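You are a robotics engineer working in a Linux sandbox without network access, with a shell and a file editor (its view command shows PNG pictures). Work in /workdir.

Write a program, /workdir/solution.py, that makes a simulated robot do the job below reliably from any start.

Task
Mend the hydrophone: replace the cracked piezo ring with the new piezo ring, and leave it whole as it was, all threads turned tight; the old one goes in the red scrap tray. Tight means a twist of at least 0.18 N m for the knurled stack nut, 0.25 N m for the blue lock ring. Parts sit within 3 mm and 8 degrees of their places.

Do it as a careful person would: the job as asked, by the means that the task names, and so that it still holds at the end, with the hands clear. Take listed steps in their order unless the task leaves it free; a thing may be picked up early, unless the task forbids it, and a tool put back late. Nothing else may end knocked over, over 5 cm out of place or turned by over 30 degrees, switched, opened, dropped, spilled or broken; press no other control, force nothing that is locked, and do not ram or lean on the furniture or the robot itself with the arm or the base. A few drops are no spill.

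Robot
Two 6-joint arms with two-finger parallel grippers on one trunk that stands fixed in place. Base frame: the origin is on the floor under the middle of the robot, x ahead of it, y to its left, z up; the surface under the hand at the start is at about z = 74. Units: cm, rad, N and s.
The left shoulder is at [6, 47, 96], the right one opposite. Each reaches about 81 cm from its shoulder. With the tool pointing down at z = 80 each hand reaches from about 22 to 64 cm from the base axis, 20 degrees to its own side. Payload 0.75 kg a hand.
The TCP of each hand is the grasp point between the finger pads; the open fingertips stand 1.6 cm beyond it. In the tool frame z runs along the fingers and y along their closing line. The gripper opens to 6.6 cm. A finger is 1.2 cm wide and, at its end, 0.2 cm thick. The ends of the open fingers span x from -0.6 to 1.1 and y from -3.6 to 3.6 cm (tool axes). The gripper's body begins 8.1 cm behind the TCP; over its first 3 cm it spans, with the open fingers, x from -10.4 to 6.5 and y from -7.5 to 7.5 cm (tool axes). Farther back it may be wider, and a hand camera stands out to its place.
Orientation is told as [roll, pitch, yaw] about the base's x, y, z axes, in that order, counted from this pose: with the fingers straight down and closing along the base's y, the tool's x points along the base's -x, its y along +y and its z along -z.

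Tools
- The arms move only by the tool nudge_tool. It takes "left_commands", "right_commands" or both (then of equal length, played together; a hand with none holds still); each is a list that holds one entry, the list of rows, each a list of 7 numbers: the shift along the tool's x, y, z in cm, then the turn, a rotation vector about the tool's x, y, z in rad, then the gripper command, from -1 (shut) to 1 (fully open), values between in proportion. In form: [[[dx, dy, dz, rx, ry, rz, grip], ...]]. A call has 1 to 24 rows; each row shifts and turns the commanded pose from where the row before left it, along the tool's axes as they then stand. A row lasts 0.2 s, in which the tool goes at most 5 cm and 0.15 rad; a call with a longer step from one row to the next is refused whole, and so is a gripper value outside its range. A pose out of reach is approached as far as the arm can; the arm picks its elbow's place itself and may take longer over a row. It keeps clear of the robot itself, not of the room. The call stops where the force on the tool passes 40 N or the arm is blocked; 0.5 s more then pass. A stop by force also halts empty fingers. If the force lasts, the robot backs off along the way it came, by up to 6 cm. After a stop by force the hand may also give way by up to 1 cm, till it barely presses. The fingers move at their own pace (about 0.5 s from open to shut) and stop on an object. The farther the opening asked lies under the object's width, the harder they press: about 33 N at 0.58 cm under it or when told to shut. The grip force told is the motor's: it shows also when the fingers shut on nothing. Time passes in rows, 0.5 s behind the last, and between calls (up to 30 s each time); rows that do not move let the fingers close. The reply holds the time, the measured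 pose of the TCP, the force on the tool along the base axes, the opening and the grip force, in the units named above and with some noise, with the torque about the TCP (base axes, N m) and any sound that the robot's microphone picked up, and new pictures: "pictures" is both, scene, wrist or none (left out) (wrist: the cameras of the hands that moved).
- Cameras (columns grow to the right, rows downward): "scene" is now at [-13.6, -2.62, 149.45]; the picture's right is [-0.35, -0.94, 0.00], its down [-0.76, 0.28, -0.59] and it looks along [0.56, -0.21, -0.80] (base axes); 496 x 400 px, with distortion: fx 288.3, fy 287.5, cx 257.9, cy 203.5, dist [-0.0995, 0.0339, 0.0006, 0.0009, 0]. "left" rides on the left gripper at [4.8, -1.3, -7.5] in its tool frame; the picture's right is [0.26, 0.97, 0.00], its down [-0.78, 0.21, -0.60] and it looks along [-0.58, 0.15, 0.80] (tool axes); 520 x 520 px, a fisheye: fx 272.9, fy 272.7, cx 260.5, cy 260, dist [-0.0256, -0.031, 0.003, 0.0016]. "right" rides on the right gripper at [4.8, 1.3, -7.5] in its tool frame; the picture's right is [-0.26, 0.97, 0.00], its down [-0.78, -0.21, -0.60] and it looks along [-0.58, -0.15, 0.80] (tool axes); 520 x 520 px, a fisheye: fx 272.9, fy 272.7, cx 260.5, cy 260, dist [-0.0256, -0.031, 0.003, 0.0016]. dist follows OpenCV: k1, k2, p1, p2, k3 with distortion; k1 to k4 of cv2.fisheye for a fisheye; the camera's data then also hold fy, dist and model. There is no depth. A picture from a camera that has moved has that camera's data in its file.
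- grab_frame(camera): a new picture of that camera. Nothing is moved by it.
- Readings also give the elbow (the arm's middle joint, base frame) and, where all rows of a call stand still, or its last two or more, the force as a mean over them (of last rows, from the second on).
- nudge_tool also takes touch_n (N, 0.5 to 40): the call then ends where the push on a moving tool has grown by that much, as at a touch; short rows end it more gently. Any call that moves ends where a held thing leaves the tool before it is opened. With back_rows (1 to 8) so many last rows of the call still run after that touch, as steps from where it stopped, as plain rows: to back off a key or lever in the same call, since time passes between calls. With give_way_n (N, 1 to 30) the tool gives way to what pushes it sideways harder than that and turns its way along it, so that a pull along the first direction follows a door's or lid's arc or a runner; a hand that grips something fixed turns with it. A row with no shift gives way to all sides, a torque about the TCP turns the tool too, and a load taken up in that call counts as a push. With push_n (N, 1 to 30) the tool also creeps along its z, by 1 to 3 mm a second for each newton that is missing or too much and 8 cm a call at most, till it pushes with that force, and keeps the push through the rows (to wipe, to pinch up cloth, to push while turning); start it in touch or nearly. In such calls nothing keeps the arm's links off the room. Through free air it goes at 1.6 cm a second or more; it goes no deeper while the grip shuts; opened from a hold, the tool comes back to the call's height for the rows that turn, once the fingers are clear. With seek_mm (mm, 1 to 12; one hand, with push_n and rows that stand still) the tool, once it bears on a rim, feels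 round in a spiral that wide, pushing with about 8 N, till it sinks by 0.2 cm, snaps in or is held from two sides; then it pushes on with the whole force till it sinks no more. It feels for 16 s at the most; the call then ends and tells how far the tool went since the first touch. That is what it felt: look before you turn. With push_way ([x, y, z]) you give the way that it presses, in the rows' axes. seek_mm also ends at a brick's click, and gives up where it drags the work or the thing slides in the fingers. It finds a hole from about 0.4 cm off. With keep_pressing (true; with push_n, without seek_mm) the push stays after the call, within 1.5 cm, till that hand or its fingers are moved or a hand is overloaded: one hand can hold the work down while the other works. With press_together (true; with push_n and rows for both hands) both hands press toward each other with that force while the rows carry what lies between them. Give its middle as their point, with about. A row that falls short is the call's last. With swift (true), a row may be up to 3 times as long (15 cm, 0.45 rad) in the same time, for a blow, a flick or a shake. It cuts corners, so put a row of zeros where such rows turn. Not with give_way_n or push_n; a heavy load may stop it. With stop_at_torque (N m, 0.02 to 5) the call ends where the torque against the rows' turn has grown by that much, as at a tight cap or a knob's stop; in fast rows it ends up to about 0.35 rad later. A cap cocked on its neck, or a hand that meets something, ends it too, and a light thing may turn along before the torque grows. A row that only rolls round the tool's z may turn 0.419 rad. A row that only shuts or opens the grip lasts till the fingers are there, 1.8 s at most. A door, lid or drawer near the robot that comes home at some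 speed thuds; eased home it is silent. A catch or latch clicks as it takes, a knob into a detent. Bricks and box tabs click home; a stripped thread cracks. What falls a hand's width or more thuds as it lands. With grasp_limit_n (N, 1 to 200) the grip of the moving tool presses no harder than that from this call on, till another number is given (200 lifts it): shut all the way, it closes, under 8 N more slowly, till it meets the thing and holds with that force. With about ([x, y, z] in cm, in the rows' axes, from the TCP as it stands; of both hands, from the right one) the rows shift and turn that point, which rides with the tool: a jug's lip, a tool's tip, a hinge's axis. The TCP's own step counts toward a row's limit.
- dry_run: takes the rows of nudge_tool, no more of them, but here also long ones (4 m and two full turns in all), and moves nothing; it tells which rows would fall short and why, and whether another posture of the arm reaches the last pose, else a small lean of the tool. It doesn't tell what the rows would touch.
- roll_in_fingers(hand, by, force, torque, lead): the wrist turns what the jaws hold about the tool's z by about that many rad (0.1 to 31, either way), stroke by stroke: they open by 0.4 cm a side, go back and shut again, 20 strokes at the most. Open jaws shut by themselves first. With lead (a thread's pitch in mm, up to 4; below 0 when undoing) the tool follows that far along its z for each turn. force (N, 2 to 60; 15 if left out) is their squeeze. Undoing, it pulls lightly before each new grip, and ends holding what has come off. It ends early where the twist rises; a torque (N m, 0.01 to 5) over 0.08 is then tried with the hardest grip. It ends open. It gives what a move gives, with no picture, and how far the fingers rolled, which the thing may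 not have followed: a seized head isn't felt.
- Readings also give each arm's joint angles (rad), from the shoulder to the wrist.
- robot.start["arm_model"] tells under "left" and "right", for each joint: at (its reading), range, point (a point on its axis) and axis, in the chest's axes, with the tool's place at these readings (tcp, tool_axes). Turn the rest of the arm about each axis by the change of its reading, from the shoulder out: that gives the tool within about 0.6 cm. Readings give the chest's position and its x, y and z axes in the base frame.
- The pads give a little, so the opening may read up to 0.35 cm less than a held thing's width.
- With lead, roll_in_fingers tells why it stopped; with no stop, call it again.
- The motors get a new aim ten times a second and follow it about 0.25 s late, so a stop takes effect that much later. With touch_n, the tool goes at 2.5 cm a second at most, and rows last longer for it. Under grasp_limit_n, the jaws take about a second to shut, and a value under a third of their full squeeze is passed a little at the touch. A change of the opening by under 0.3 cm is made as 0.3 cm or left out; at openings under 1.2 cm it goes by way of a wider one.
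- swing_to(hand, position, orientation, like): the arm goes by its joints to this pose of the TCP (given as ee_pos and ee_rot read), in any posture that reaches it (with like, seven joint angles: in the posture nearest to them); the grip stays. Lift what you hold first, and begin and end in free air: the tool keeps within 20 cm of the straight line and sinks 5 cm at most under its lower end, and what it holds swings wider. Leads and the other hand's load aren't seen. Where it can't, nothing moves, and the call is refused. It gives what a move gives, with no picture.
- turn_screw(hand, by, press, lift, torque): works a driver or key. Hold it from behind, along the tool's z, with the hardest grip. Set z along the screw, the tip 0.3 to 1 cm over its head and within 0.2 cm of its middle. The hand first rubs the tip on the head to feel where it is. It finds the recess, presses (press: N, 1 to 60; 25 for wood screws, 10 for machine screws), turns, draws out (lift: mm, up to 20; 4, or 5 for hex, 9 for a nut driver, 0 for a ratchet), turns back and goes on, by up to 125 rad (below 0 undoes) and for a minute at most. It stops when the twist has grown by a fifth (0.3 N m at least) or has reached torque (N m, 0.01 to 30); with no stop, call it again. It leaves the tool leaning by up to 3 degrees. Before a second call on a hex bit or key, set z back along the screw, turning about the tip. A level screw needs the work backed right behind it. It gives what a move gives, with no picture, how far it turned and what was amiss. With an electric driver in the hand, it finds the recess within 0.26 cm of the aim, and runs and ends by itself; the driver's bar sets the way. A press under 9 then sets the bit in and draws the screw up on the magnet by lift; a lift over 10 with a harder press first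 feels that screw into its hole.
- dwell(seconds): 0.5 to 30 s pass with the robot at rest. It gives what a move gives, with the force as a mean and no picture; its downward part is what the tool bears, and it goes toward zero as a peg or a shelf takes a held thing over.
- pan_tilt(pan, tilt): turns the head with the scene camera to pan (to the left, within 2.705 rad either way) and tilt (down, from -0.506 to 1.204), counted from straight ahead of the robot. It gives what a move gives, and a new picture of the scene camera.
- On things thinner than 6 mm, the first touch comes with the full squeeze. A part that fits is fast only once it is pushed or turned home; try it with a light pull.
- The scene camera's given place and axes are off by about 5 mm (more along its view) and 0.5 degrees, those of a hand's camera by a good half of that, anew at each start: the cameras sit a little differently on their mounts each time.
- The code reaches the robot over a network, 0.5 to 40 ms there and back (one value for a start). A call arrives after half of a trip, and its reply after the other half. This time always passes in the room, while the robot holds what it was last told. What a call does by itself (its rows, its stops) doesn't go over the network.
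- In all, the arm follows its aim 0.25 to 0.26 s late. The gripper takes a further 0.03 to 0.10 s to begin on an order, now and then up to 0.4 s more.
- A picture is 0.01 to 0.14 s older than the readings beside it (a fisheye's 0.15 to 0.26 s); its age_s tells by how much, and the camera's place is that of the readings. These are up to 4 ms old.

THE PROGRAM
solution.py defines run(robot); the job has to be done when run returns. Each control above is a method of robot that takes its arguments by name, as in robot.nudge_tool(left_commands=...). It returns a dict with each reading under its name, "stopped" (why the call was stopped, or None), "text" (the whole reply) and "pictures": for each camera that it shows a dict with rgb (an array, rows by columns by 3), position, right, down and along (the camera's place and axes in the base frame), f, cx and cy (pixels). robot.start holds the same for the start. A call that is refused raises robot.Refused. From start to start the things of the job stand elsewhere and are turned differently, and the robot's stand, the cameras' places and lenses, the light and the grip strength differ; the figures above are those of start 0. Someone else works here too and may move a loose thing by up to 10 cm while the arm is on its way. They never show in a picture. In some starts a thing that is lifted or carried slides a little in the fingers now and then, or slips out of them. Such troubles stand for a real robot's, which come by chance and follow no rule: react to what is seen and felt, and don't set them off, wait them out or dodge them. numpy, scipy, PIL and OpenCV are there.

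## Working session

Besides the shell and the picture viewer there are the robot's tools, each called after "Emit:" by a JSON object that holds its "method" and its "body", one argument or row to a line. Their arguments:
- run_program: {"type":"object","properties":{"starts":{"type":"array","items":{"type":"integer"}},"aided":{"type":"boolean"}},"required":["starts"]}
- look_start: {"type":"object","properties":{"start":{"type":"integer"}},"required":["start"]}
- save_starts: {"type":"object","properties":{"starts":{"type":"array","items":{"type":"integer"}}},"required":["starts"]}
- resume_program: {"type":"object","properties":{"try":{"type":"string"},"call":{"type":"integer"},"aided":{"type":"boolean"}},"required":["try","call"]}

Start 0 reads:
t: 0.0
left_ee_pos: [34.57, 6.83, 97.65]
left_ee_rot: [0.019, 0.014, -0.005]
left_wrist_force: [-0.2, 0.1, -0.9]
left_ft_torque: [0.01, -0.01, 0.03]
left_grip_width: 6.6
left_gripper_force: 0.2
left_joint angles: [0.953, 0.51, 0.0, 1.117, 0.0, 1.539, 0.946]
left_elbow: [17.53, 30.8, 119.31]
right_ee_pos: [42.5, -38.79, 102.86]
right_ee_rot: [-0.005, 0.019, 0.002]
right_wrist_force: [-1.1, -0.4, -0.3]
right_ft_torque: [0.0, -0.04, -0.05]
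right_grip_width: 6.6
right_gripper_force: 0.0
right_joint angles: [0.222, 0.066, 0.0, 1.595, 0.0, 1.501, 0.218]
right_elbow: [13.71, -45.32, 125.49]
chest position: [0.0, 0.01, 96.0]
chest axes: [[1.0, 0.0, 0.0], [0.0, 1.0, 0.0], [0.0, 0.0, 1.0]]
head pan, tilt: [-0.353, 0.935]
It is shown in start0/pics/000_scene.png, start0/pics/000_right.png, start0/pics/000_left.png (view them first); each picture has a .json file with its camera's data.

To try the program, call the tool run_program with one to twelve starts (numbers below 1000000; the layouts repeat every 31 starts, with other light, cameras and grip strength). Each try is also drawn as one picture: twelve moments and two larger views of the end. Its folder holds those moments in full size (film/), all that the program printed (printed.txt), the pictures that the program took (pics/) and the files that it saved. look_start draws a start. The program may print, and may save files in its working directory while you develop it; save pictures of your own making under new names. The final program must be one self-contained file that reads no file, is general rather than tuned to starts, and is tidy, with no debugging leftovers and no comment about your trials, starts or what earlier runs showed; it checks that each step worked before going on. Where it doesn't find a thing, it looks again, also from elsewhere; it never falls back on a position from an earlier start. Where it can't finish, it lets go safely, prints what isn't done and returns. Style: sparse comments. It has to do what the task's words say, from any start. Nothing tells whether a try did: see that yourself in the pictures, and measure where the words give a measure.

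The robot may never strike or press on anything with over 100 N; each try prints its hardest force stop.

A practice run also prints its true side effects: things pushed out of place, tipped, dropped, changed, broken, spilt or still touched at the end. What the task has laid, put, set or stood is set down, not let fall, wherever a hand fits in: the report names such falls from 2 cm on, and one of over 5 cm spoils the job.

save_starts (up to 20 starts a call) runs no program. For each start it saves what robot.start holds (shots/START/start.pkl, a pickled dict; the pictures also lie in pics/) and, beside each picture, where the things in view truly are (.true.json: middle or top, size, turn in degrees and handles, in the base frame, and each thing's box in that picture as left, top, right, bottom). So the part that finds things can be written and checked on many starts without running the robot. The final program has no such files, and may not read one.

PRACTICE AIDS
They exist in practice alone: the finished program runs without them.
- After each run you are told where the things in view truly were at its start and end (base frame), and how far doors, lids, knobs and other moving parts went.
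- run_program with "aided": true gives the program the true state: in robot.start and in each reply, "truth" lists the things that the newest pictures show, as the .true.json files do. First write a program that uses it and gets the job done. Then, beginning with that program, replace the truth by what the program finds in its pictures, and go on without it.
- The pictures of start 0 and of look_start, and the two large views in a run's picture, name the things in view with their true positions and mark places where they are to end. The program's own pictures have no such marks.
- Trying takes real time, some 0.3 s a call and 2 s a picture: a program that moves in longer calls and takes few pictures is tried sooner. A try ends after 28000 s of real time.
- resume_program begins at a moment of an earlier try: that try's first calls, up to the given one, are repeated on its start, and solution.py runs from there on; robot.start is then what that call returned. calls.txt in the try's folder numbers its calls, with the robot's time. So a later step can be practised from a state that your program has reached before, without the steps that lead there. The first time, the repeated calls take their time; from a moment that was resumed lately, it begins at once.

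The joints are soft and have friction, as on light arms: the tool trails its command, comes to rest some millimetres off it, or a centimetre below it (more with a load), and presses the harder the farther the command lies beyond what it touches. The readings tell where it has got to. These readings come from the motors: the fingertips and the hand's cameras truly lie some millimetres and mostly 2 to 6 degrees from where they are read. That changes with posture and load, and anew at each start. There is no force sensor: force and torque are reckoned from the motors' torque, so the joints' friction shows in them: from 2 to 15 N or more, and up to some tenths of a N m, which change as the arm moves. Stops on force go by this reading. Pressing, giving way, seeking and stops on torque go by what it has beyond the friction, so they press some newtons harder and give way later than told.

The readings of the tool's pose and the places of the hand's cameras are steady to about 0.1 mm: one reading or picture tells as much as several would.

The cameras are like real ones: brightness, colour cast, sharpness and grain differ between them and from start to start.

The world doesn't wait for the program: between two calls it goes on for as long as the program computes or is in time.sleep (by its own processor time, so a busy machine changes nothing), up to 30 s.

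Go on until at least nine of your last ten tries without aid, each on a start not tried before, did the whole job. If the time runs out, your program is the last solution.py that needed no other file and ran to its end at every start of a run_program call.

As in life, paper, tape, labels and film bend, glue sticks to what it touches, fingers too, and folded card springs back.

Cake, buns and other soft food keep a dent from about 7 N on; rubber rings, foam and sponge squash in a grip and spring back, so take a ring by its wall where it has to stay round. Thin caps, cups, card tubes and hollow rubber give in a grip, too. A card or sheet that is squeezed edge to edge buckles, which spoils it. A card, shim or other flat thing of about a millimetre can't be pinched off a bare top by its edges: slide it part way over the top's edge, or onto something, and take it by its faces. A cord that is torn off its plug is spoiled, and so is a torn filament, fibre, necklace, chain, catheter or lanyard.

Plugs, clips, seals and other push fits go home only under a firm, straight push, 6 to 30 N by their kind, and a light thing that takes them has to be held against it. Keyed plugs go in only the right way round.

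```bash
cd /workdir; ls -laR . | head -50; cat start0/pics/*.json; nproc; free -g; python3 -c "import cv2, numpy, scipy; print(cv2.__version__, numpy.__version__, scipy.__version__)"
```

```text
.:
total 16
drwxr-xr-x  4 agent agent 4096 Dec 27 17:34 .
drwxr-xr-x 22 root  root  4096 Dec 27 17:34 ..
drwxr-xr-x  2 agent agent 4096 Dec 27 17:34 pics
drwxr-xr-x  3 agent agent 4096 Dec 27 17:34 start0

./pics:
total 8
drwxr-xr-x 2 agent agent 4096 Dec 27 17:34 .
drwxr-xr-x 4 agent agent 4096 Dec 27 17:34 ..

./start0:
total 12
drwxr-xr-x 3 agent agent 4096 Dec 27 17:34 .
drwxr-xr-x 4 agent agent 4096 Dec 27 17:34 ..
drwxr-xr-x 2 agent agent 4096 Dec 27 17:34 pics

./start0/pics:
total 1016
drwxr-xr-x 2 agent agent   4096 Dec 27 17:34 .
drwxr-xr-x 3 agent agent   4096 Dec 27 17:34 ..
-rw-r--r-- 1 agent agent    269 Jan  1  1970 000_left.json
-rw-r--r-- 1 agent agent 388967 Jan  1  1970 000_left.png
-rw-r--r-- 1 agent agent    273 Jan  1  1970 000_right.json
-rw-r--r-- 1 agent agent 353580 Jan  1  1970 000_right.png
-rw-r--r-- 1 agent agent    273 Jan  1  1970 000_scene.json
-rw-r--r-- 1 agent agent 273483 Jan  1  1970 000_scene.png
{"position": [29.97, 5.49, 105.02], "right": [-0.2502, 0.968, 0.0219], "down": [0.7852, 0.1897, 0.5896], "along": [0.5665, 0.1647, -0.8075], "f": 272.9, "cx": 260.5, "cy": 260.0, "fy": 272.7, "dist": [-0.0256, -0.031, 0.003, 0.0016], "model": "fisheye", "age_s": 0.175}{"position": [37.85, -37.52, 110.33], "right": [0.2551, 0.9669, -0.0106], "down": [0.7879, -0.2016, 0.582], "along": [0.5605, -0.1568, -0.8131], "f": 272.9, "cx": 260.5, "cy": 260.0, "fy": 272.7, "dist": [-0.0256, -0.031, 0.003, 0.0016], "model": "fisheye", "age_s": 0.212}{"position": [-13.6, -2.62, 149.45], "right": [-0.3459, -0.9383, 0.0], "down": [-0.755, 0.2784, -0.5937], "along":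 [0.557, -0.2054, -0.8047], "f": 288.3, "cx": 257.9, "cy": 203.5, "fy": 287.5, "dist": [-0.0995, 0.0339, 0.0006, 0.0009, 0], "model": "radial", "age_s": 0.044}2
               total        used        free      shared  buff/cache   available
Mem:               3           0           3           0           0           3
Swap:              0           0           0
4.12.0 2.3.5 1.16.1
```

View /workdir/start0/pics/000_scene.png

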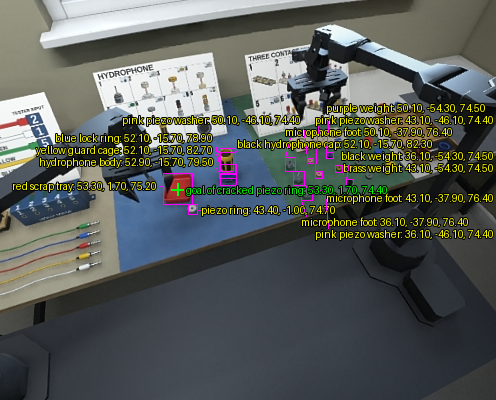

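View /workdir/start0/pics/000_right.png

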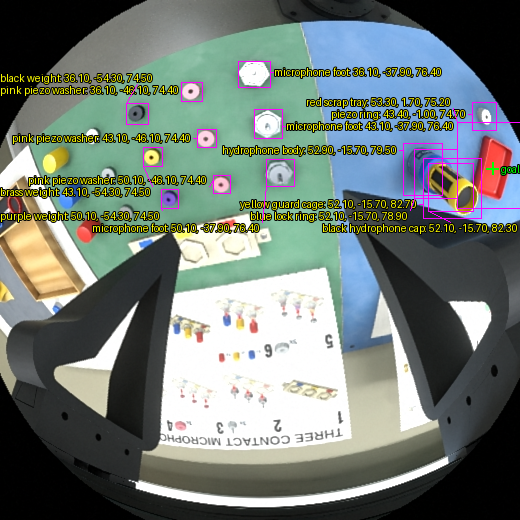

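View /workdir/start0/pics/000_left.png

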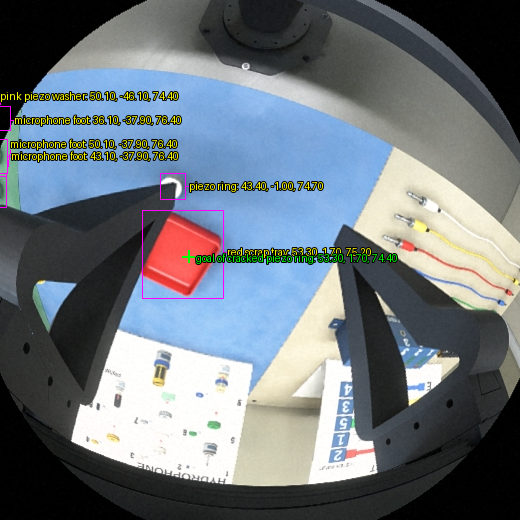

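Emit:
{"method": "save_starts", "body": {
  "starts": [0,1,2,3,4,5,6,7,8,9,10,11,12,13,14,15,16,17,18,19]
}}

```text
shots/0: start.pkl, pics/000_scene.true.json, pics/000_right.true.json, pics/000_left.true.json
shots/1: start.pkl, pics/000_scene.true.json, pics/000_right.true.json, pics/000_left.true.json
shots/2: start.pkl, pics/000_scene.true.json, pics/000_right.true.json, pics/000_left.true.json
shots/3: start.pkl, pics/000_scene.true.json, pics/000_right.true.json, pics/000_left.true.json
shots/4: start.pkl, pics/000_scene.true.json, pics/000_right.true.json, pics/000_left.true.json
shots/5: start.pkl, pics/000_scene.true.json, pics/000_right.true.json, pics/000_left.true.json
shots/6: start.pkl, pics/000_scene.true.json, pics/000_right.true.json, pics/000_left.true.json
shots/7: start.pkl, pics/000_scene.true.json, pics/000_right.true.json, pics/000_left.true.json
shots/8: start.pkl, pics/000_scene.true.json, pics/000_right.true.json, pics/000_left.true.json
shots/9: start.pkl, pics/000_scene.true.json, pics/000_right.true.json, pics/000_left.true.json
shots/10: start.pkl, pics/000_scene.true.json, pics/000_right.true.json, pics/000_left.true.json
shots/11: start.pkl, pics/000_scene.true.json, pics/000_right.true.json, pics/000_left.true.json
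shots/12: start.pkl, pics/000_scene.true.json, pics/000_right.true.json, pics/000_left.true.json
shots/13: start.pkl, pics/000_scene.true.json, pics/000_right.true.json, pics/000_left.true.json
shots/14: start.pkl, pics/000_scene.true.json, pics/000_right.true.json, pics/000_left.true.json
shots/15: start.pkl, pics/000_scene.true.json, pics/000_right.true.json, pics/000_left.true.json
shots/16: start.pkl, pics/000_scene.true.json, pics/000_right.true.json, pics/000_left.true.json
shots/17: start.pkl, pics/000_scene.true.json, pics/000_right.true.json, pics/000_left.true.json
shots/18: start.pkl, pics/000_scene.true.json, pics/000_right.true.json, pics/000_left.true.json
shots/19: start.pkl, pics/000_scene.true.json, pics/000_right.true.json, pics/000_left.true.json
```

Emit:
{"method": "look_start", "body": {
  "start": 1
}}

```text
t: 0.0
left_ee_pos: [34.29, 8.64, 100.69]
left_ee_rot: [0.019, 0.014, -0.003]
left_wrist_force: [0.2, 0.6, -0.1]
left_ft_torque: [-0.02, 0.0, 0.0]
left_grip_width: 6.6
left_gripper_force: 0.0
left_joint angles: [0.935, 0.44, 0.0, 1.131, 0.0, 1.595, 0.932]
left_elbow: [16.81, 32.4, 120.6]
right_ee_pos: [36.45, -20.43, 104.64]
right_ee_rot: [-0.014, 0.016, 0.003]
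right_wrist_force: [-0.3, 0.4, -0.5]
right_ft_torque: [0.02, -0.01, 0.03]
right_grip_width: 6.6
right_gripper_force: 0.0
right_joint angles: [0.717, 0.168, 0.0, 1.403, 0.0, 1.593, 0.714]
right_elbow: [14.21, -39.9, 124.59]
chest position: [-0.01, 0.01, 96.0]
chest axes: [[1.0, 0.0, 0.0], [0.0, 1.0, 0.0], [0.0, 0.0, 1.0]]
head pan, tilt: [0.059, 0.932]
pictures: runs/002_start1/pics/000_scene.png, runs/002_start1/pics/000_right.png, runs/002_start1/pics/000_left.png
```

```bash
cd /workdir; cat shots/0/pics/000_scene.true.json; echo; ls shots/0 shots/0/pics runs/*; python3 -c "
import pickle
d=pickle.load(open('shots/0/start.pkl','rb'))
for k,v in d.items():
    if k=='pictures':
        for c,p in v.items(): print(c,{kk:(vv if kk!='rgb' else vv.shape) for kk,vv in p.items()})
    else: print(k,repr(v))
"
```

```text
{"time_s": 0.0, "things": [{"name": "hydrophone body", "centre": [52.9, -15.7, 79.5], "size": [5.2, 6.7, 11.0], "yaw": -88.0, "tilt": 0, "foot_top_z": [74.0, 84.9], "box": [220, 174, 236, 185]}, {"name": "piezo ring", "centre": [43.4, -1.0, 74.7], "size": [2.8, 2.7, 1.4], "yaw": -155.0, "tilt": 0, "foot_top_z": [74.0, 75.4], "box": [188, 204, 197, 214]}, {"name": "yellow guard cage", "centre": [52.1, -15.7, 82.7], "size": [4.8, 4.8, 7.8], "yaw": -88.0, "tilt": 0, "foot_top_z": [78.8, 86.6], "box": [219, 148, 235, 173]}, {"name": "black hydrophone cap", "centre": [52.1, -15.7, 82.3], "size": [3.7, 3.7, 7.0], "yaw": -88.0, "tilt": 0, "foot_top_z": [78.8, 85.8], "box": [220, 152, 233, 171]}, {"name": "blue lock ring", "centre": [52.1, -15.7, 78.9], "size": [5.7, 5.7, 1.4], "yaw": -88.0, "tilt": 0, "foot_top_z": [78.2, 79.6], "box": [219, 164, 236, 178]}, {"name": "red scrap tray", "top": [53.3, 1.7, 74.4], "size": [10.4, 7.9], "yaw": 165.0}, {"name": "microphone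 foot", "centre": [43.1, -37.9, 76.4], "size": [3.2, 3.7, 4.8], "yaw": -105.0, "tilt": 0, "foot_top_z": [74.0, 78.8], "box": [293, 171, 304, 185]}, {"name": "microphone foot", "centre": [36.1, -37.9, 76.4], "size": [3.2, 3.7, 4.8], "yaw": -80.0, "tilt": 0, "foot_top_z": [74.0, 78.8], "box": [301, 187, 312, 200]}, {"name": "microphone foot", "centre": [50.1, -37.9, 76.4], "size": [3.2, 3.7, 4.8], "yaw": -65.0, "tilt": 0, "foot_top_z": [74.0, 78.8], "box": [285, 157, 295, 171]}, {"name": "pink piezo washer", "centre": [43.1, -46.1, 74.4], "size": [2.3, 2.2, 0.8], "yaw": -90.0, "tilt": 0, "foot_top_z": [74.0, 74.8], "box": [315, 171, 322, 178]}, {"name": "red scrap tray", "centre": [53.3, 1.7, 75.2], "size": [11.0, 8.5, 2.4], "yaw": 165.0, "tilt": 0, "foot_top_z": [74.0, 76.4], "box": [163, 173, 192, 204]}, {"name": "pink piezo washer", "centre": [36.1, -46.1, 74.4], "size": [2.3, 2.2, 0.8], "yaw": -90.0, "tilt": 0, "foot_top_z": [74.0, 74.8], "box": [325, 186, 332, 192]}, {"name": "pink piezo washer", "centre": [50.1, -46.1, 74.4], "size": [2.3, 2.2, 0.8], "yaw": -90.0, "tilt": 0, "foot_top_z": [74.0, 74.8], "box": [307, 158, 313, 163]}, {"name": "brass weight", "centre": [43.1, -54.3, 74.5], "size": [2.3, 2.2, 1.0], "yaw": -90.0, "tilt": 0, "foot_top_z": [74.0, 75.0], "box": [335, 165, 342, 172]}, {"name": "black weight", "centre": [36.1, -54.3, 74.5], "size": [2.3, 2.2, 1.0], "yaw": -90.0, "tilt": 0, "foot_top_z": [74.0, 75.0], "box": [346, 179, 353, 186]}, {"name": "purple weight", "centre": [50.1, -54.3, 74.5], "size": [2.3, 2.2, 1.0], "yaw": -90.0, "tilt": 0, "foot_top_z": [74.0, 75.0], "box": [326, 152, 333, 158]}]}
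runs/002_start1:
pics

shots/0:
pics
start.pkl

shots/0/pics:
000_left.json
000_left.png
000_left.true.json
000_right.json
000_right.png
000_right.true.json
000_scene.json
000_scene.png
000_scene.true.json
stopped None
text 't: 0.0\nleft_ee_pos: [34.57, 6.83, 97.65]\nleft_ee_rot: [0.019, 0.014, -0.005]\nleft_wrist_force: [-0.2, 0.1, -0.9]\nleft_ft_torque: [0.01, -0.01, 0.03]\nleft_grip_width: 6.6\nleft_gripper_force: 0.2\nleft_joint angles: [0.953, 0.51, 0.0, 1.117, 0.0, 1.539, 0.946]\nleft_elbow: [17.53, 30.8, 119.31]\nright_ee_pos: [42.5, -38.79, 102.86]\nright_ee_rot: [-0.005, 0.019, 0.002]\nright_wrist_force: [-1.1, -0.4, -0.3]\nright_ft_torque: [0.0, -0.04, -0.05]\nright_grip_width: 6.6\nright_gripper_force: 0.0\nright_joint angles: [0.222, 0.066, 0.0, 1.595, 0.0, 1.501, 0.218]\nright_elbow: [13.71, -45.32, 125.49]\nchest position: [0.0, 0.01, 96.0]\nchest axes: [[1.0, 0.0, 0.0], [0.0, 1.0, 0.0], [0.0, 0.0, 1.0]]\nhead pan, tilt: [-0.353, 0.935]'
t 0.0
left_ee_pos [34.57, 6.83, 97.65]
left_ee_rot [0.019, 0.014, -0.005]
left_wrist_force [-0.2, 0.1, -0.9]
left_ft_torque [0.01, -0.01, 0.03]
left_grip_width 6.6
left_gripper_force 0.2
left_joint angles [0.953, 0.51, 0.0, 1.117, 0.0, 1.539, 0.946]
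left_elbow [17.53, 30.8, 119.31]
right_ee_pos [42.5, -38.79, 102.86]
right_ee_rot [-0.005, 0.019, 0.002]
right_wrist_force [-1.1, -0.4, -0.3]
right_ft_torque [0.0, -0.04, -0.05]
right_grip_width 6.6
right_gripper_force 0.0
right_joint angles [0.222, 0.066, 0.0, 1.595, 0.0, 1.501, 0.218]
right_elbow [13.71, -45.32, 125.49]
chest position [0.0, 0.01, 96.0]
chest axes [[1.0, 0.0, 0.0], [0.0, 1.0, 0.0], [0.0, 0.0, 1.0]]
head pan, tilt [-0.353, 0.935]
scene {'position': array([-13.6 ,  -2.62, 149.45]), 'right': array([-0.3459, -0.9383,  0.    ]), 'down': array([-0.755 ,  0.2784, -0.5937]), 'along': array([ 0.557 , -0.2054, -0.8047]), 'f': 288.3, 'cx': 257.9, 'cy': 203.5, 'fy': 287.5, 'dist': array([-0.0995,  0.0339,  0.0006,  0.0009,  0.    ]), 'model': 'radial', 'age_s': 0.044, 'rgb': (400, 496, 3)}
right {'position': array([ 37.85, -37.52, 110.33]), 'right': array([ 0.2551,  0.9669, -0.0106]), 'down': array([ 0.7879, -0.2016,  0.582 ]), 'along': array([ 0.5605, -0.1568, -0.8131]), 'f': 272.9, 'cx': 260.5, 'cy': 260.0, 'fy': 272.7, 'dist': array([-0.0256, -0.031 ,  0.003 ,  0.0016]), 'model': 'fisheye', 'age_s': 0.212, 'rgb': (520, 520, 3)}
left {'position': array([ 29.97,   5.49, 105.02]), 'right': array([-0.2502,  0.968 ,  0.0219]), 'down': array([0.7852, 0.1897, 0.5896]), 'along': array([ 0.5665,  0.1647, -0.8075]), 'f': 272.9, 'cx': 260.5, 'cy': 260.0, 'fy': 272.7, 'dist': array([-0.0256, -0.031 ,  0.003 ,  0.0016]), 'model': 'fisheye', 'age_s': 0.175, 'rgb': (520, 520, 3)}
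arm_model {'left': {'at': [0.9526, 0.50964, 0.0, 1.11649, 0.0, 1.5399, 0.94667], 'range': [[-3.05433, 3.05433], [-1.81514, 1.22173], [0.0, 0.0], [0.03491, 3.10669], [-3.05433, 3.05433], [-1.8326, 2.19911], [-3.05433, 3.05433]], 'point': [[6.0, 47.0, -4.81], [6.0, 47.0, 0.0], [6.0, 47.0, 0.0], [17.49, 30.84, 23.28], [29.07, 14.56, 22.18], [34.86, 6.43, 21.63], [34.71, 6.64, 11.15]], 'axis': [[0.0, 0.0, -1.0], [0.8149, 0.5796, 0.0], [0.0, 0.0, 0.0], [0.8149, 0.5796, 0.0], [-0.5787, 0.8137, 0.0553], [0.8149, 0.5796, 0.0], [0.0141, -0.0198, 0.9997]], 'slides': [False, False, False, False, False, False, False], 'tcp': [34.58, 6.82, 1.66], 'tool_axes': [[-0.9999, 0.005, 0.0134], [0.0053, 0.9998, 0.0197], [-0.0133, 0.0198, -0.9997]]}, 'right': {'at': [0.22096, 0.06632, 0.0, 1.59575, -0.00017, 1.50063, 0.21886], 'range': [[-3.05433, 3.05433], [-1.81514, 1.22173], [0.0, 0.0], [0.03491, 3.10669], [-3.05433, 3.05433], [-1.8326, 2.19911], [-3.05433, 3.05433]], 'point': [[6.0, -47.0, -4.8], [6.0, -47.0, 0.0], [6.0, -47.0, 0.0], [13.74, -45.26, 29.54], [33.17, -40.9, 27.72], [42.89, -38.71, 26.81], [42.67, -38.76, 16.34]], 'axis': [[0.0, 0.0, 1.0], [-0.2192, 0.9757, 0.0], [0.0, 0.0, 0.0], [-0.2192, 0.9757, 0.0], [0.9716, 0.2183, -0.0911], [-0.2192, 0.9757, -0.0002], [-0.0205, -0.0048, -0.9998]], 'slides': [False, False, False, False, False, False, False], 'tcp': [42.48, -38.81, 6.84], 'tool_axes': [[-0.9998, -0.0013, 0.0197], [-0.0014, 1.0, -0.0048], [-0.0197, -0.0048, -0.9998]]}}
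```

View /workdir/runs/002_start1/pics/000_scene.png

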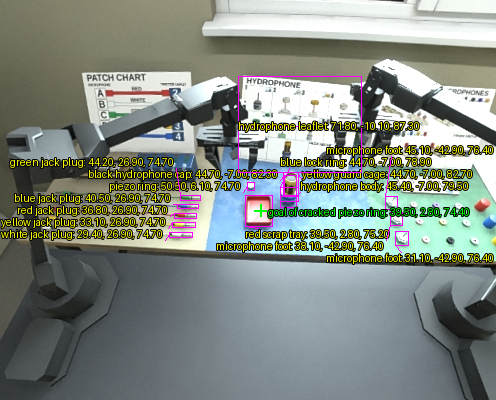

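```bash
cd /workdir; python3 -c "
import json,pickle
for s in range(20):
    d=pickle.load(open(f'shots/{s}/start.pkl','rb'))
    T={}
    for c in ['scene','left','right']:
        for t in json.load(open(f'shots/{s}/pics/000_{c}.true.json'))['things']:
            if 'centre' in t: T[t['name']]=t
    print(s,'L',d['left_ee_pos'],'R',d['right_ee_pos'],d['head pan, tilt'], d['pictures']['scene']['position'])
    for n in T:
        if any(k in n for k in ['hydro','piezo ring','cage','lock','tray','nut','crack']):
            t=T[n]; print('    ',n,t['centre'],t['size'],t['yaw'],t['foot_top_z'])
"
python3 -c "
import pickle,cv2,numpy as np
ims=[]
for s in range(12):
    d=pickle.load(open(f'/workdir/shots/{s}/start.pkl','rb'))
    ims.append(d['pictures']['scene']['rgb'][:,:,::-1])
im=np.vstack([np.hstack(ims[i*4:i*4+4]) for i in range(3)])
cv2.imwrite('/tmp/scenes.png',im)
"
```

```text
0 L [34.57, 6.83, 97.65] R [42.5, -38.79, 102.86] [-0.353, 0.935] [-13.6   -2.62 149.45]
     hydrophone body [52.9, -15.7, 79.5] [5.2, 6.7, 11.0] -88.0 [74.0, 84.9]
     piezo ring [43.4, -1.0, 74.7] [2.8, 2.7, 1.4] -155.0 [74.0, 75.4]
     yellow guard cage [52.1, -15.7, 82.7] [4.8, 4.8, 7.8] -88.0 [78.8, 86.6]
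     black hydrophone cap [52.1, -15.7, 82.3] [3.7, 3.7, 7.0] -88.0 [78.8, 85.8]
     blue lock ring [52.1, -15.7, 78.9] [5.7, 5.7, 1.4] -88.0 [78.2, 79.6]
     red scrap tray [53.3, 1.7, 75.2] [11.0, 8.5, 2.4] 165.0 [74.0, 76.4]
1 L [34.29, 8.64, 100.69] R [36.45, -20.43, 104.64] [0.059, 0.932] [-13.13   0.44 149.48]
     hydrophone body [45.4, -7.0, 79.5] [5.2, 6.7, 11.0] -87.0 [74.0, 84.9]
     piezo ring [50.5, 6.1, 74.7] [2.8, 2.7, 1.4] 87.0 [74.0, 75.4]
     yellow guard cage [44.7, -7.0, 82.7] [4.8, 4.8, 7.8] -87.0 [78.8, 86.6]
     black hydrophone cap [44.7, -7.0, 82.3] [3.7, 3.7, 7.0] -87.0 [78.8, 85.8]
     blue lock ring [44.7, -7.0, 78.9] [5.7, 5.7, 1.4] -87.0 [78.2, 79.6]
     red scrap tray [39.5, 2.8, 75.2] [11.0, 8.5, 2.4] -177.0 [74.0, 76.4]
     hydrophone leaflet [71.8, -10.1, 87.3] [42.0, 19.3, 26.5] -97.0 [74.0, 100.5]
2 L [28.11, 6.88, 105.07] R [41.54, -22.96, 100.71] [0.393, 0.747] [-12.78   3.28 150.98]
     hydrophone body [46.1, -4.8, 79.5] [5.2, 6.7, 11.0] -35.0 [74.0, 84.9]
     piezo ring [49.1, 5.3, 74.7] [2.8, 2.7, 1.4] 9.0 [74.0, 75.4]
     yellow guard cage [45.7, -5.4, 82.7] [4.8, 4.8, 7.8] -35.0 [78.8, 86.6]
     black hydrophone cap [45.7, -5.4, 82.3] [3.7, 3.7, 7.0] -35.0 [78.8, 85.8]
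     blue lock ring [45.7, -5.4, 78.9] [5.7, 5.7, 1.4] -35.0 [78.2, 79.6]
     red scrap tray [35.7, 7.8, 75.2] [11.0, 8.5, 2.4] 93.0 [74.0, 76.4]
     hydrophone leaflet [67.2, -1.4, 87.3] [42.0, 19.3, 26.5] -86.0 [74.0, 100.5]
3 L [28.71, 3.35, 104.14] R [42.66, -34.33, 101.35] [-0.122, 0.981] [-13.46  -0.88 149.12]
     hydrophone body [47.5, -17.8, 79.5] [5.2, 6.7, 11.0] -114.0 [74.0, 84.9]
     piezo ring [66.4, -20.4, 74.7] [2.8, 2.7, 1.4] -15.0 [74.0, 75.4]
     yellow guard cage [46.8, -17.5, 82.7] [4.8, 4.8, 7.8] -114.0 [78.8, 86.6]
     black hydrophone cap [46.8, -17.5, 82.3] [3.7, 3.7, 7.0] -114.0 [78.8, 85.8]
     blue lock ring [46.8, -17.5, 78.9] [5.7, 5.7, 1.4] -114.0 [78.2, 79.6]
4 L [38.97, 27.58, 101.08] R [34.07, -8.75, 97.71] [0.042, 1.072] [-14.04   0.27 148.48]
     hydrophone body [37.8, 8.5, 79.5] [5.2, 6.7, 11.0] -102.0 [74.0, 84.9]
     piezo ring [50.9, 2.1, 74.7] [2.8, 2.7, 1.4] -35.0 [74.0, 75.4]
     yellow guard cage [37.1, 8.7, 82.7] [4.8, 4.8, 7.8] -102.0 [78.8, 86.6]
     black hydrophone cap [37.1, 8.7, 82.3] [3.7, 3.7, 7.0] -102.0 [78.8, 85.8]
     blue lock ring [37.1, 8.7, 78.9] [5.7, 5.7, 1.4] -102.0 [78.2, 79.6]
     red scrap tray [42.4, -5.7, 75.2] [11.0, 8.5, 2.4] -95.0 [74.0, 76.4]
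     hydrophone leaflet [70.7, 2.3, 87.3] [42.0, 19.3, 26.5] -99.0 [74.0, 100.5]
5 L [26.63, 11.59, 107.0] R [37.34, -18.58, 97.89] [0.415, 1.038] [-14.39   2.78 148.7 ]
     hydrophone body [45.3, -1.6, 79.5] [5.2, 6.7, 11.0] -32.0 [74.0, 84.9]
     piezo ring [45.9, 21.1, 74.7] [2.8, 2.7, 1.4] -37.0 [74.0, 75.4]
     yellow guard cage [44.9, -2.3, 82.7] [4.8, 4.8, 7.8] -32.0 [78.8, 86.6]
     black hydrophone cap [44.9, -2.3, 82.3] [3.7, 3.7, 7.0] -32.0 [78.8, 85.8]
     blue lock ring [44.9, -2.3, 78.9] [5.7, 5.7, 1.4] -32.0 [78.2, 79.6]
     red scrap tray [52.4, 9.2, 75.2] [11.0, 8.5, 2.4] 6.0 [74.0, 76.4]
6 L [41.94, 40.7, 105.25] R [28.77, -0.34, 102.03] [0.478, 1.121] [-15.1    2.91 148.16]
     hydrophone body [37.1, 17.1, 79.5] [5.2, 6.7, 11.0] -28.0 [74.0, 84.9]
     piezo ring [54.7, -1.6, 74.7] [2.8, 2.7, 1.4] 124.0 [74.0, 75.4]
     yellow guard cage [36.7, 16.4, 82.7] [4.8, 4.8, 7.8] -28.0 [78.8, 86.6]
     black hydrophone cap [36.7, 16.4, 82.3] [3.7, 3.7, 7.0] -28.0 [78.8, 85.8]
     blue lock ring [36.7, 16.4, 78.9] [5.7, 5.7, 1.4] -28.0 [78.2, 79.6]
     red scrap tray [50.6, 12.3, 75.2] [11.0, 8.5, 2.4] 179.0 [74.0, 76.4]
7 L [39.87, 28.27, 103.89] R [34.26, -8.12, 100.51] [0.229, 0.929] [-13.29   1.73 149.51]
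     hydrophone body [38.5, 9.8, 79.5] [5.2, 6.7, 11.0] -128.0 [74.0, 84.9]
     piezo ring [49.1, 7.4, 74.7] [2.8, 2.7, 1.4] 36.0 [74.0, 75.4]
     yellow guard cage [37.9, 10.2, 82.7] [4.8, 4.8, 7.8] -128.0 [78.8, 86.6]
     black hydrophone cap [37.9, 10.2, 82.3] [3.7, 3.7, 7.0] -128.0 [78.8, 85.8]
     blue lock ring [37.9, 10.2, 78.9] [5.7, 5.7, 1.4] -128.0 [78.2, 79.6]
     red scrap tray [53.6, -8.2, 75.2] [11.0, 8.5, 2.4] 178.0 [74.0, 76.4]
8 L [28.5, 4.9, 106.45] R [31.75, -27.2, 105.72] [0.089, 0.756] [-12.21   0.76 150.9 ]
     hydrophone body [49.8, -16.1, 79.5] [5.2, 6.7, 11.0] -156.0 [74.0, 84.9]
     piezo ring [50.3, 0.0, 74.7] [2.8, 2.7, 1.4] -105.0 [74.0, 75.4]
     yellow guard cage [49.5, -15.5, 82.7] [4.8, 4.8, 7.8] -156.0 [78.8, 86.6]
     black hydrophone cap [49.5, -15.5, 82.3] [3.7, 3.7, 7.0] -156.0 [78.8, 85.8]
     blue lock ring [49.5, -15.5, 78.9] [5.7, 5.7, 1.4] -156.0 [78.2, 79.6]
     red scrap tray [39.3, 7.4, 75.2] [11.0, 8.5, 2.4] -57.0 [74.0, 76.4]
9 L [34.84, 5.74, 99.73] R [32.58, -26.21, 110.81] [0.192, 0.983] [-13.57   1.38 149.1 ]
     hydrophone body [45.7, -13.3, 79.5] [5.2, 6.7, 11.0] -51.0 [74.0, 84.9]
     piezo ring [54.4, -10.1, 74.7] [2.8, 2.7, 1.4] -134.0 [74.0, 75.4]
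     yellow guard cage [45.1, -13.8, 82.7] [4.8, 4.8, 7.8] -51.0 [78.8, 86.6]
     black hydrophone cap [45.1, -13.8, 82.3] [3.7, 3.7, 7.0] -51.0 [78.8, 85.8]
     blue lock ring [45.1, -13.8, 78.9] [5.7, 5.7, 1.4] -51.0 [78.2, 79.6]
     red scrap tray [43.1, 13.1, 75.2] [11.0, 8.5, 2.4] 119.0 [74.0, 76.4]
     hydrophone leaflet [70.3, -0.5, 87.3] [42.0, 19.3, 26.5] -94.0 [74.0, 100.5]
10 L [34.33, 8.04, 97.72] R [33.07, -25.64, 109.78] [-0.154, 1.026] [-13.79  -1.07 148.8 ]
     hydrophone body [47.0, -14.2, 79.5] [5.2, 6.7, 11.0] -44.0 [74.0, 84.9]
     piezo ring [36.4, 11.8, 74.7] [2.8, 2.7, 1.4] -16.0 [74.0, 75.4]
     yellow guard cage [46.5, -14.8, 82.7] [4.8, 4.8, 7.8] -44.0 [78.8, 86.6]
     black hydrophone cap [46.5, -14.8, 82.3] [3.7, 3.7, 7.0] -44.0 [78.8, 85.8]
     blue lock ring [46.5, -14.8, 78.9] [5.7, 5.7, 1.4] -44.0 [78.2, 79.6]
     red scrap tray [46.4, 0.0, 75.2] [11.0, 8.5, 2.4] 96.0 [74.0, 76.4]
11 L [31.51, 16.24, 107.33] R [33.02, -12.28, 97.82] [-0.166, 0.908] [-13.07  -1.29 149.67]
     hydrophone body [40.6, 1.1, 79.5] [5.2, 6.7, 11.0] -79.0 [74.0, 84.9]
     piezo ring [31.9, 13.9, 74.7] [2.8, 2.7, 1.4] -65.0 [74.0, 75.4]
     yellow guard cage [39.9, 1.0, 82.7] [4.8, 4.8, 7.8] -79.0 [78.8, 86.6]
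     black hydrophone cap [39.9, 1.0, 82.3] [3.7, 3.7, 7.0] -79.0 [78.8, 85.8]
     blue lock ring [39.9, 1.0, 78.9] [5.7, 5.7, 1.4] -79.0 [78.2, 79.6]
12 L [34.59, 6.87, 100.85] R [34.06, -24.29, 105.44] [-0.155, 0.965] [-13.41  -1.14 149.24]
     hydrophone body [38.0, -7.8, 79.5] [5.2, 6.7, 11.0] -67.0 [74.0, 84.9]
     piezo ring [60.7, -6.3, 74.7] [2.8, 2.7, 1.4] 60.0 [74.0, 75.4]
     yellow guard cage [37.3, -8.1, 82.7] [4.8, 4.8, 7.8] -67.0 [78.8, 86.6]
     black hydrophone cap [37.3, -8.1, 82.3] [3.7, 3.7, 7.0] -67.0 [78.8, 85.8]
     blue lock ring [37.3, -8.1, 78.9] [5.7, 5.7, 1.4] -67.0 [78.2, 79.6]
     red scrap tray [50.3, -0.6, 75.2] [11.0, 8.5, 2.4] 96.0 [74.0, 76.4]
13 L [34.84, 5.08, 97.65] R [40.11, -39.79, 105.7] [-0.255, 0.834] [-12.82  -2.05 150.25]
     hydrophone body [45.4, -16.8, 79.5] [5.2, 6.7, 11.0] -6.0 [74.0, 84.9]
     piezo ring [40.4, 6.3, 74.7] [2.8, 2.7, 1.4] 157.0 [74.0, 75.4]
     yellow guard cage [45.3, -17.5, 82.7] [4.8, 4.8, 7.8] -6.0 [78.8, 86.6]
     black hydrophone cap [45.3, -17.5, 82.3] [3.7, 3.7, 7.0] -6.0 [78.8, 85.8]
     blue lock ring [45.3, -17.5, 78.9] [5.7, 5.7, 1.4] -6.0 [78.2, 79.6]
     red scrap tray [55.7, -5.1, 75.2] [11.0, 8.5, 2.4] 173.0 [74.0, 76.4]
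14 L [33.22, 12.18, 103.12] R [32.54, -13.73, 105.24] [-0.271, 0.698] [-12.25  -2.34 151.39]
     hydrophone body [38.3, -3.4, 79.5] [5.2, 6.7, 11.0] -64.0 [74.0, 84.9]
     piezo ring [56.4, -12.9, 74.7] [2.8, 2.7, 1.4] -4.0 [74.0, 75.4]
     yellow guard cage [37.6, -3.7, 82.7] [4.8, 4.8, 7.8] -64.0 [78.8, 86.6]
     black hydrophone cap [37.6, -3.7, 82.3] [3.7, 3.7, 7.0] -64.0 [78.8, 85.8]
     blue lock ring [37.6, -3.7, 78.9] [5.7, 5.7, 1.4] -64.0 [78.2, 79.6]
     red scrap tray [53.7, 2.4, 75.2] [11.0, 8.5, 2.4] -41.0 [74.0, 76.4]
15 L [38.13, 35.11, 109.4] R [34.82, -4.44, 97.64] [0.286, 0.801] [-12.74   2.35 150.52]
     hydrophone body [42.7, 10.9, 79.5] [5.2, 6.7, 11.0] -132.0 [74.0, 84.9]
     piezo ring [39.9, 28.9, 74.7] [2.8, 2.7, 1.4] -76.0 [74.0, 75.4]
     yellow guard cage [42.1, 11.4, 82.7] [4.8, 4.8, 7.8] -132.0 [78.8, 86.6]
     black hydrophone cap [42.1, 11.4, 82.3] [3.7, 3.7, 7.0] -132.0 [78.8, 85.8]
     blue lock ring [42.1, 11.4, 78.9] [5.7, 5.7, 1.4] -132.0 [78.2, 79.6]
     red scrap tray [56.9, 11.3, 75.2] [11.0, 8.5, 2.4] -5.0 [74.0, 76.4]
16 L [33.54, 11.19, 101.75] R [30.02, -18.83, 107.91] [0.14, 0.768] [-12.32   1.17 150.8 ]
     hydrophone body [52.3, -9.5, 79.5] [5.2, 6.7, 11.0] -127.0 [74.0, 84.9]
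     piezo ring [38.9, 10.3, 74.7] [2.8, 2.7, 1.4] 31.0 [74.0, 75.4]
     yellow guard cage [51.7, -9.1, 82.7] [4.8, 4.8, 7.8] -127.0 [78.8, 86.6]
     black hydrophone cap [51.7, -9.1, 82.3] [3.7, 3.7, 7.0] -127.0 [78.8, 85.8]
     blue lock ring [51.7, -9.1, 78.9] [5.7, 5.7, 1.4] -127.0 [78.2, 79.6]
     red scrap tray [58.0, 19.6, 75.2] [11.0, 8.5, 2.4] -115.0 [74.0, 76.4]
17 L [35.21, -0.75, 97.55] R [42.29, -41.26, 104.43] [-0.094, 1.087] [-14.16  -0.62 148.38]
     hydrophone body [44.7, -22.2, 79.5] [5.2, 6.7, 11.0] -151.0 [74.0, 84.9]
     piezo ring [34.2, 1.5, 74.7] [2.8, 2.7, 1.4] 6.0 [74.0, 75.4]
     yellow guard cage [44.3, -21.6, 82.7] [4.8, 4.8, 7.8] -151.0 [78.8, 86.6]
     black hydrophone cap [44.3, -21.6, 82.3] [3.7, 3.7, 7.0] -151.0 [78.8, 85.8]
     blue lock ring [44.3, -21.6, 78.9] [5.7, 5.7, 1.4] -151.0 [78.2, 79.6]
     red scrap tray [48.8, -5.8, 75.2] [11.0, 8.5, 2.4] 24.0 [74.0, 76.4]
18 L [34.99, 4.74, 100.38] R [43.48, -29.71, 99.84] [-0.302, 0.843] [-12.98  -2.41 150.18]
     hydrophone body [49.7, -14.6, 79.5] [5.2, 6.7, 11.0] -134.0 [74.0, 84.9]
     piezo ring [48.2, -3.0, 74.7] [2.8, 2.7, 1.4] 77.0 [74.0, 75.4]
     yellow guard cage [49.2, -14.0, 82.7] [4.8, 4.8, 7.8] -134.0 [78.8, 86.6]
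     black hydrophone cap [49.2, -14.0, 82.3] [3.7, 3.7, 7.0] -134.0 [78.8, 85.8]
     blue lock ring [49.2, -14.0, 78.9] [5.7, 5.7, 1.4] -134.0 [78.2, 79.6]
     red scrap tray [57.7, 1.0, 75.2] [11.0, 8.5, 2.4] -172.0 [74.0, 76.4]
19 L [27.92, 7.78, 106.31] R [39.53, -24.14, 102.26] [0.122, 0.958] [-13.34   0.91 149.28]
     hydrophone body [53.3, -13.9, 79.5] [5.2, 6.7, 11.0] -129.0 [74.0, 84.9]
     piezo ring [45.1, -14.3, 74.7] [2.8, 2.7, 1.4] -9.0 [74.0, 75.4]
     yellow guard cage [52.7, -13.4, 82.7] [4.8, 4.8, 7.8] -129.0 [78.8, 86.6]
     black hydrophone cap [52.7, -13.4, 82.3] [3.7, 3.7, 7.0] -129.0 [78.8, 85.8]
     blue lock ring [52.7, -13.4, 78.9] [5.7, 5.7, 1.4] -129.0 [78.2, 79.6]
     hydrophone leaflet [75.4, -21.6, 87.3] [42.0, 19.3, 26.5] -93.0 [74.0, 100.5]
     red scrap tray [55.6, 3.9, 75.2] [11.0, 8.5, 2.4] -77.0 [74.0, 76.4]
```

View /tmp/scenes.png

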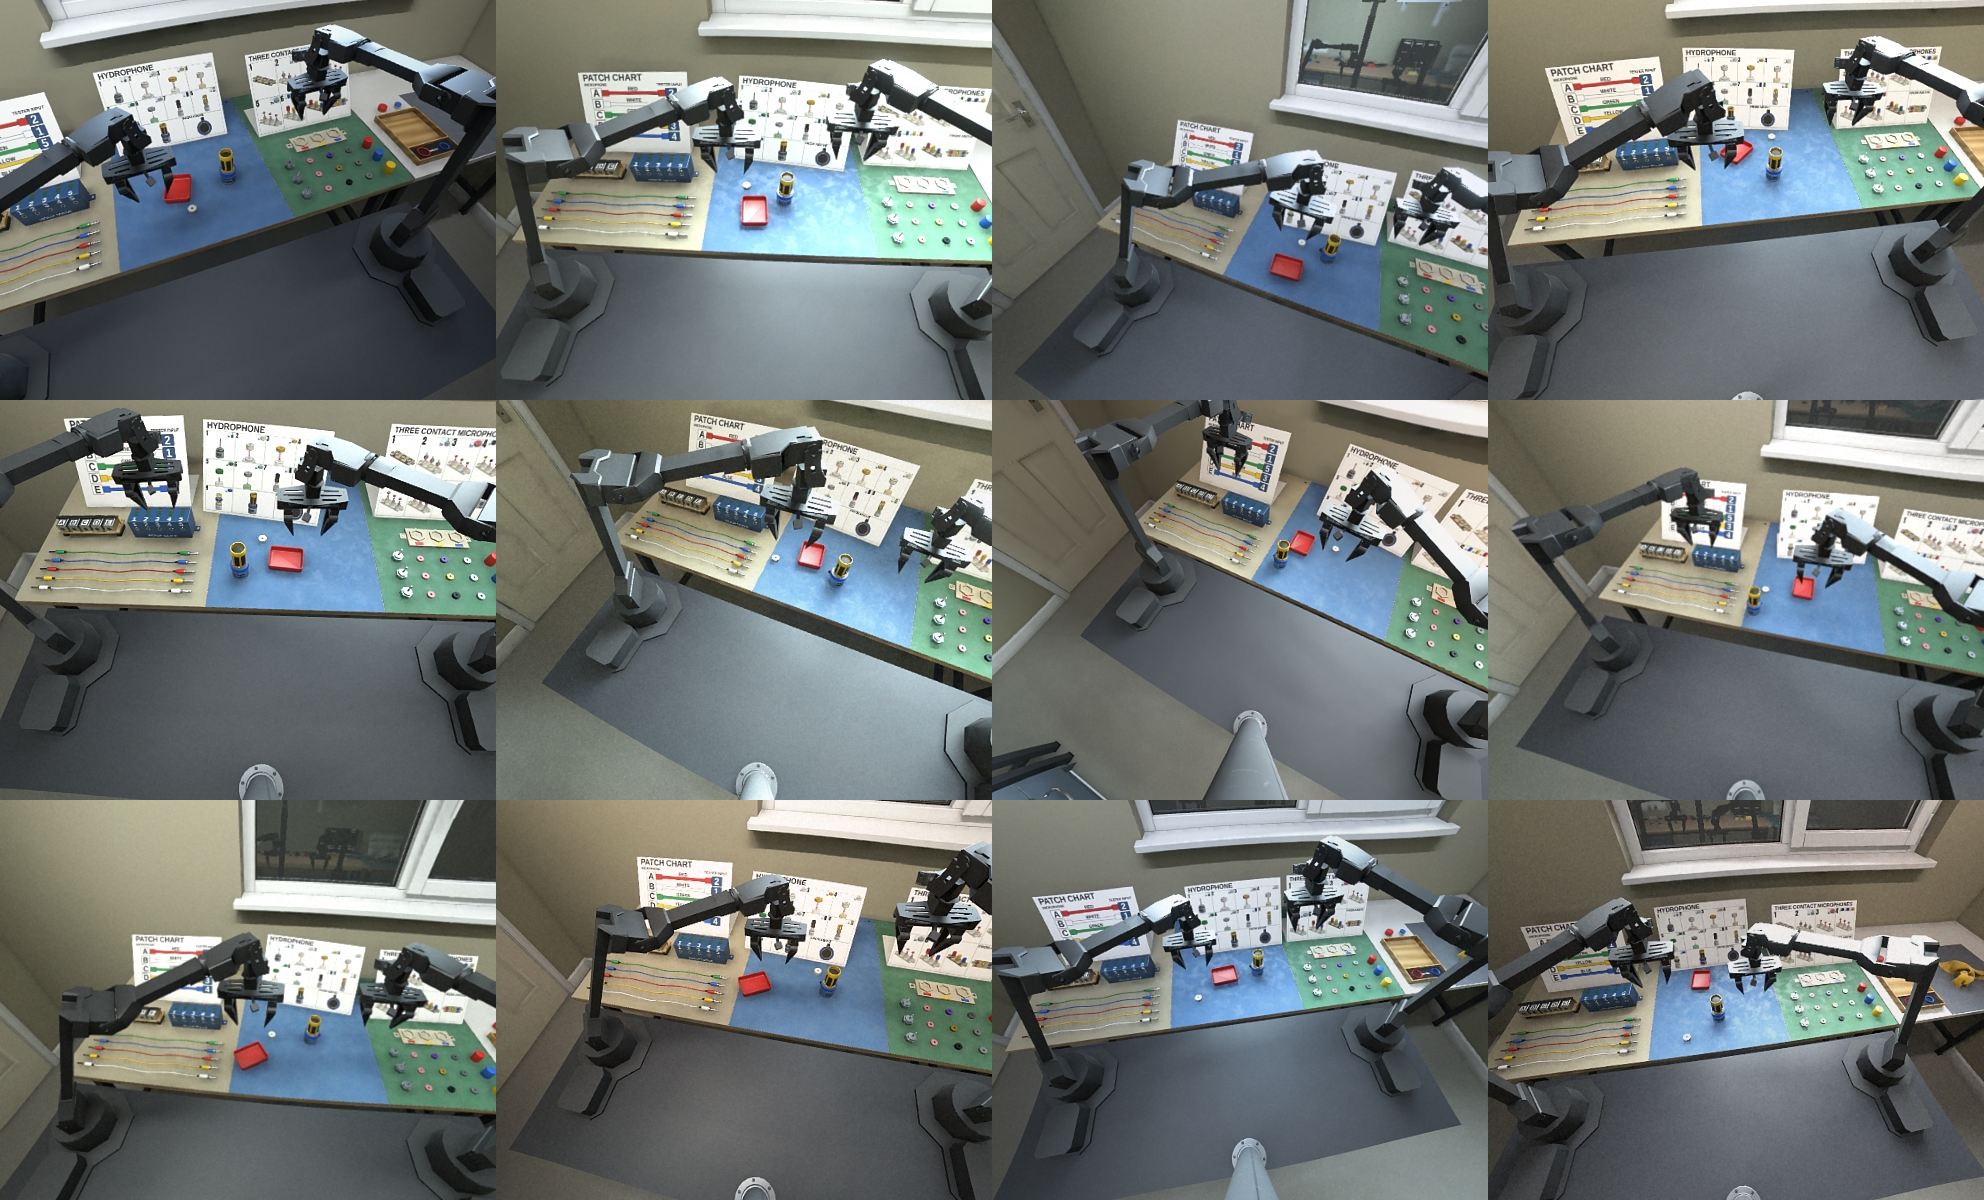

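```bash
mkdir -p /workdir/dev; cd /workdir; cat > dev/base.py <<'EOF'
import numpy as np, cv2, pickle, json
from scipy.spatial.transform import Rotation as Rot
np.set_printoptions(precision=3, suppress=True, linewidth=200)
R0 = np.diag([-1., 1., -1.])
def rot_of(rpy): return Rot.from_euler('xyz', rpy).as_matrix() @ R0
def rpy_of(R): return Rot.from_matrix(R @ R0.T).as_euler('xyz')
class Arm:
    def __init__(s, robot, side, st):
        s.r, s.side, s.st = robot, side, st
        s.cp = s.pos.copy(); s.cR = s.R.copy(); s.grip = 1.0
    @property
    def last(s): return s.st['last']
    @property
    def pos(s): return np.array(s.last[s.side + '_ee_pos'], float)
    @property
    def R(s): return rot_of(s.last[s.side + '_ee_rot'])
    @property
    def F(s): return np.array(s.last[s.side + '_wrist_force'], float)
    @property
    def T(s): return np.array(s.last[s.side + '_ft_torque'], float)
    @property
    def w(s): return s.last[s.side + '_grip_width']
    def rows(s, p, R, step=3.0, turn=0.14, n=None):
        p = np.array(p, float)
        rv = Rot.from_matrix(s.cR.T @ R).as_rotvec()
        n = n or max(1, int(np.ceil(max(np.linalg.norm(p - s.cp) / step, np.linalg.norm(rv) / turn))))
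        out = []; Rc = s.cR.copy(); d = (p - s.cp) / n
        for i in range(n):
            out.append([*(Rc.T @ d), *(rv / n), s.grip]); Rc = Rc @ Rot.from_rotvec(rv / n).as_matrix()
        return [[float(x) for x in r] for r in out]
    def call(s, rows, **kw):
        r = s.r.nudge_tool(**{s.side + '_commands': [rows]}, **kw); s.st['last'] = r; return r
    def go(s, p, R=None, step=3.0, turn=0.14, n=None, **kw):
        R = s.cR if R is None else R
        rows = s.rows(p, R, step, turn, n)
        for i in range(0, len(rows), 24):
            r = s.call(rows[i:i + 24], **(kw if i + 24 >= len(rows) else {k: v for k, v in kw.items() if k != 'pictures'}))
        s.cp = np.array(p, float); s.cR = R
        return r
    def show(s, tag=''):
        print(tag, s.side, 'cmd', s.cp, rpy_of(s.cR), 'pos', s.pos, rpy_of(s.R), 'F', s.F, 'T', s.T, 'w', s.w, s.last[s.side + '_gripper_force'], 'stop', s.last['stopped'])
def truth(r):
    return {t['name']: t for t in r.get('truth', []) if 'centre' in t}
EOF
cat > dev/e1.py <<'EOF'
def run(robot):
    st = {'last': robot.start}
    print(robot.start.keys()); print(str(robot.start.get('truth'))[:1500])
    print([m for m in dir(robot) if not m.startswith('_')])
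    L = Arm(robot, 'left', st); Rr = Arm(robot, 'right', st)
    L.go([34, 30, 102]); L.show()
    out = []
    for y, z, x in [(-10, 97, 56), (0, 94, 62), (-20, 94, 60), (-10, 93, 61)]:
        Rr.go([x, y, z], rot_of([0, -0.55, 0]))
        r = robot.grab_frame(camera='right'); out.append(r); Rr.show()
        print(r.keys())
    Rr.go([44.7, -7, 97], rot_of([0, 0, 0])); Rr.show(); out.append(robot.grab_frame(camera='right'))
    Rr.go([44.7, -7, 90], rot_of([0, 0, 0])); Rr.show(); out.append(robot.grab_frame(camera='right'))
    Rr.go([37, -7, 90], rot_of([0, 0, 0])); Rr.show(); out.append(robot.grab_frame(camera='right'))
    Rr.go([37, -7, 80], rot_of([0, -0.4, 0])); Rr.show(); out.append(robot.grab_frame(camera='right'))
    print(Rr.last['text'])
    print(out[-1]['text'])
    Rr.go([37, -7, 95], rot_of([0, 0, 0])); Rr.show()
    pickle.dump(out, open('out.pkl', 'wb'))
EOF
cat dev/base.py dev/e1.py > solution.py
```

```text
(no output)
```

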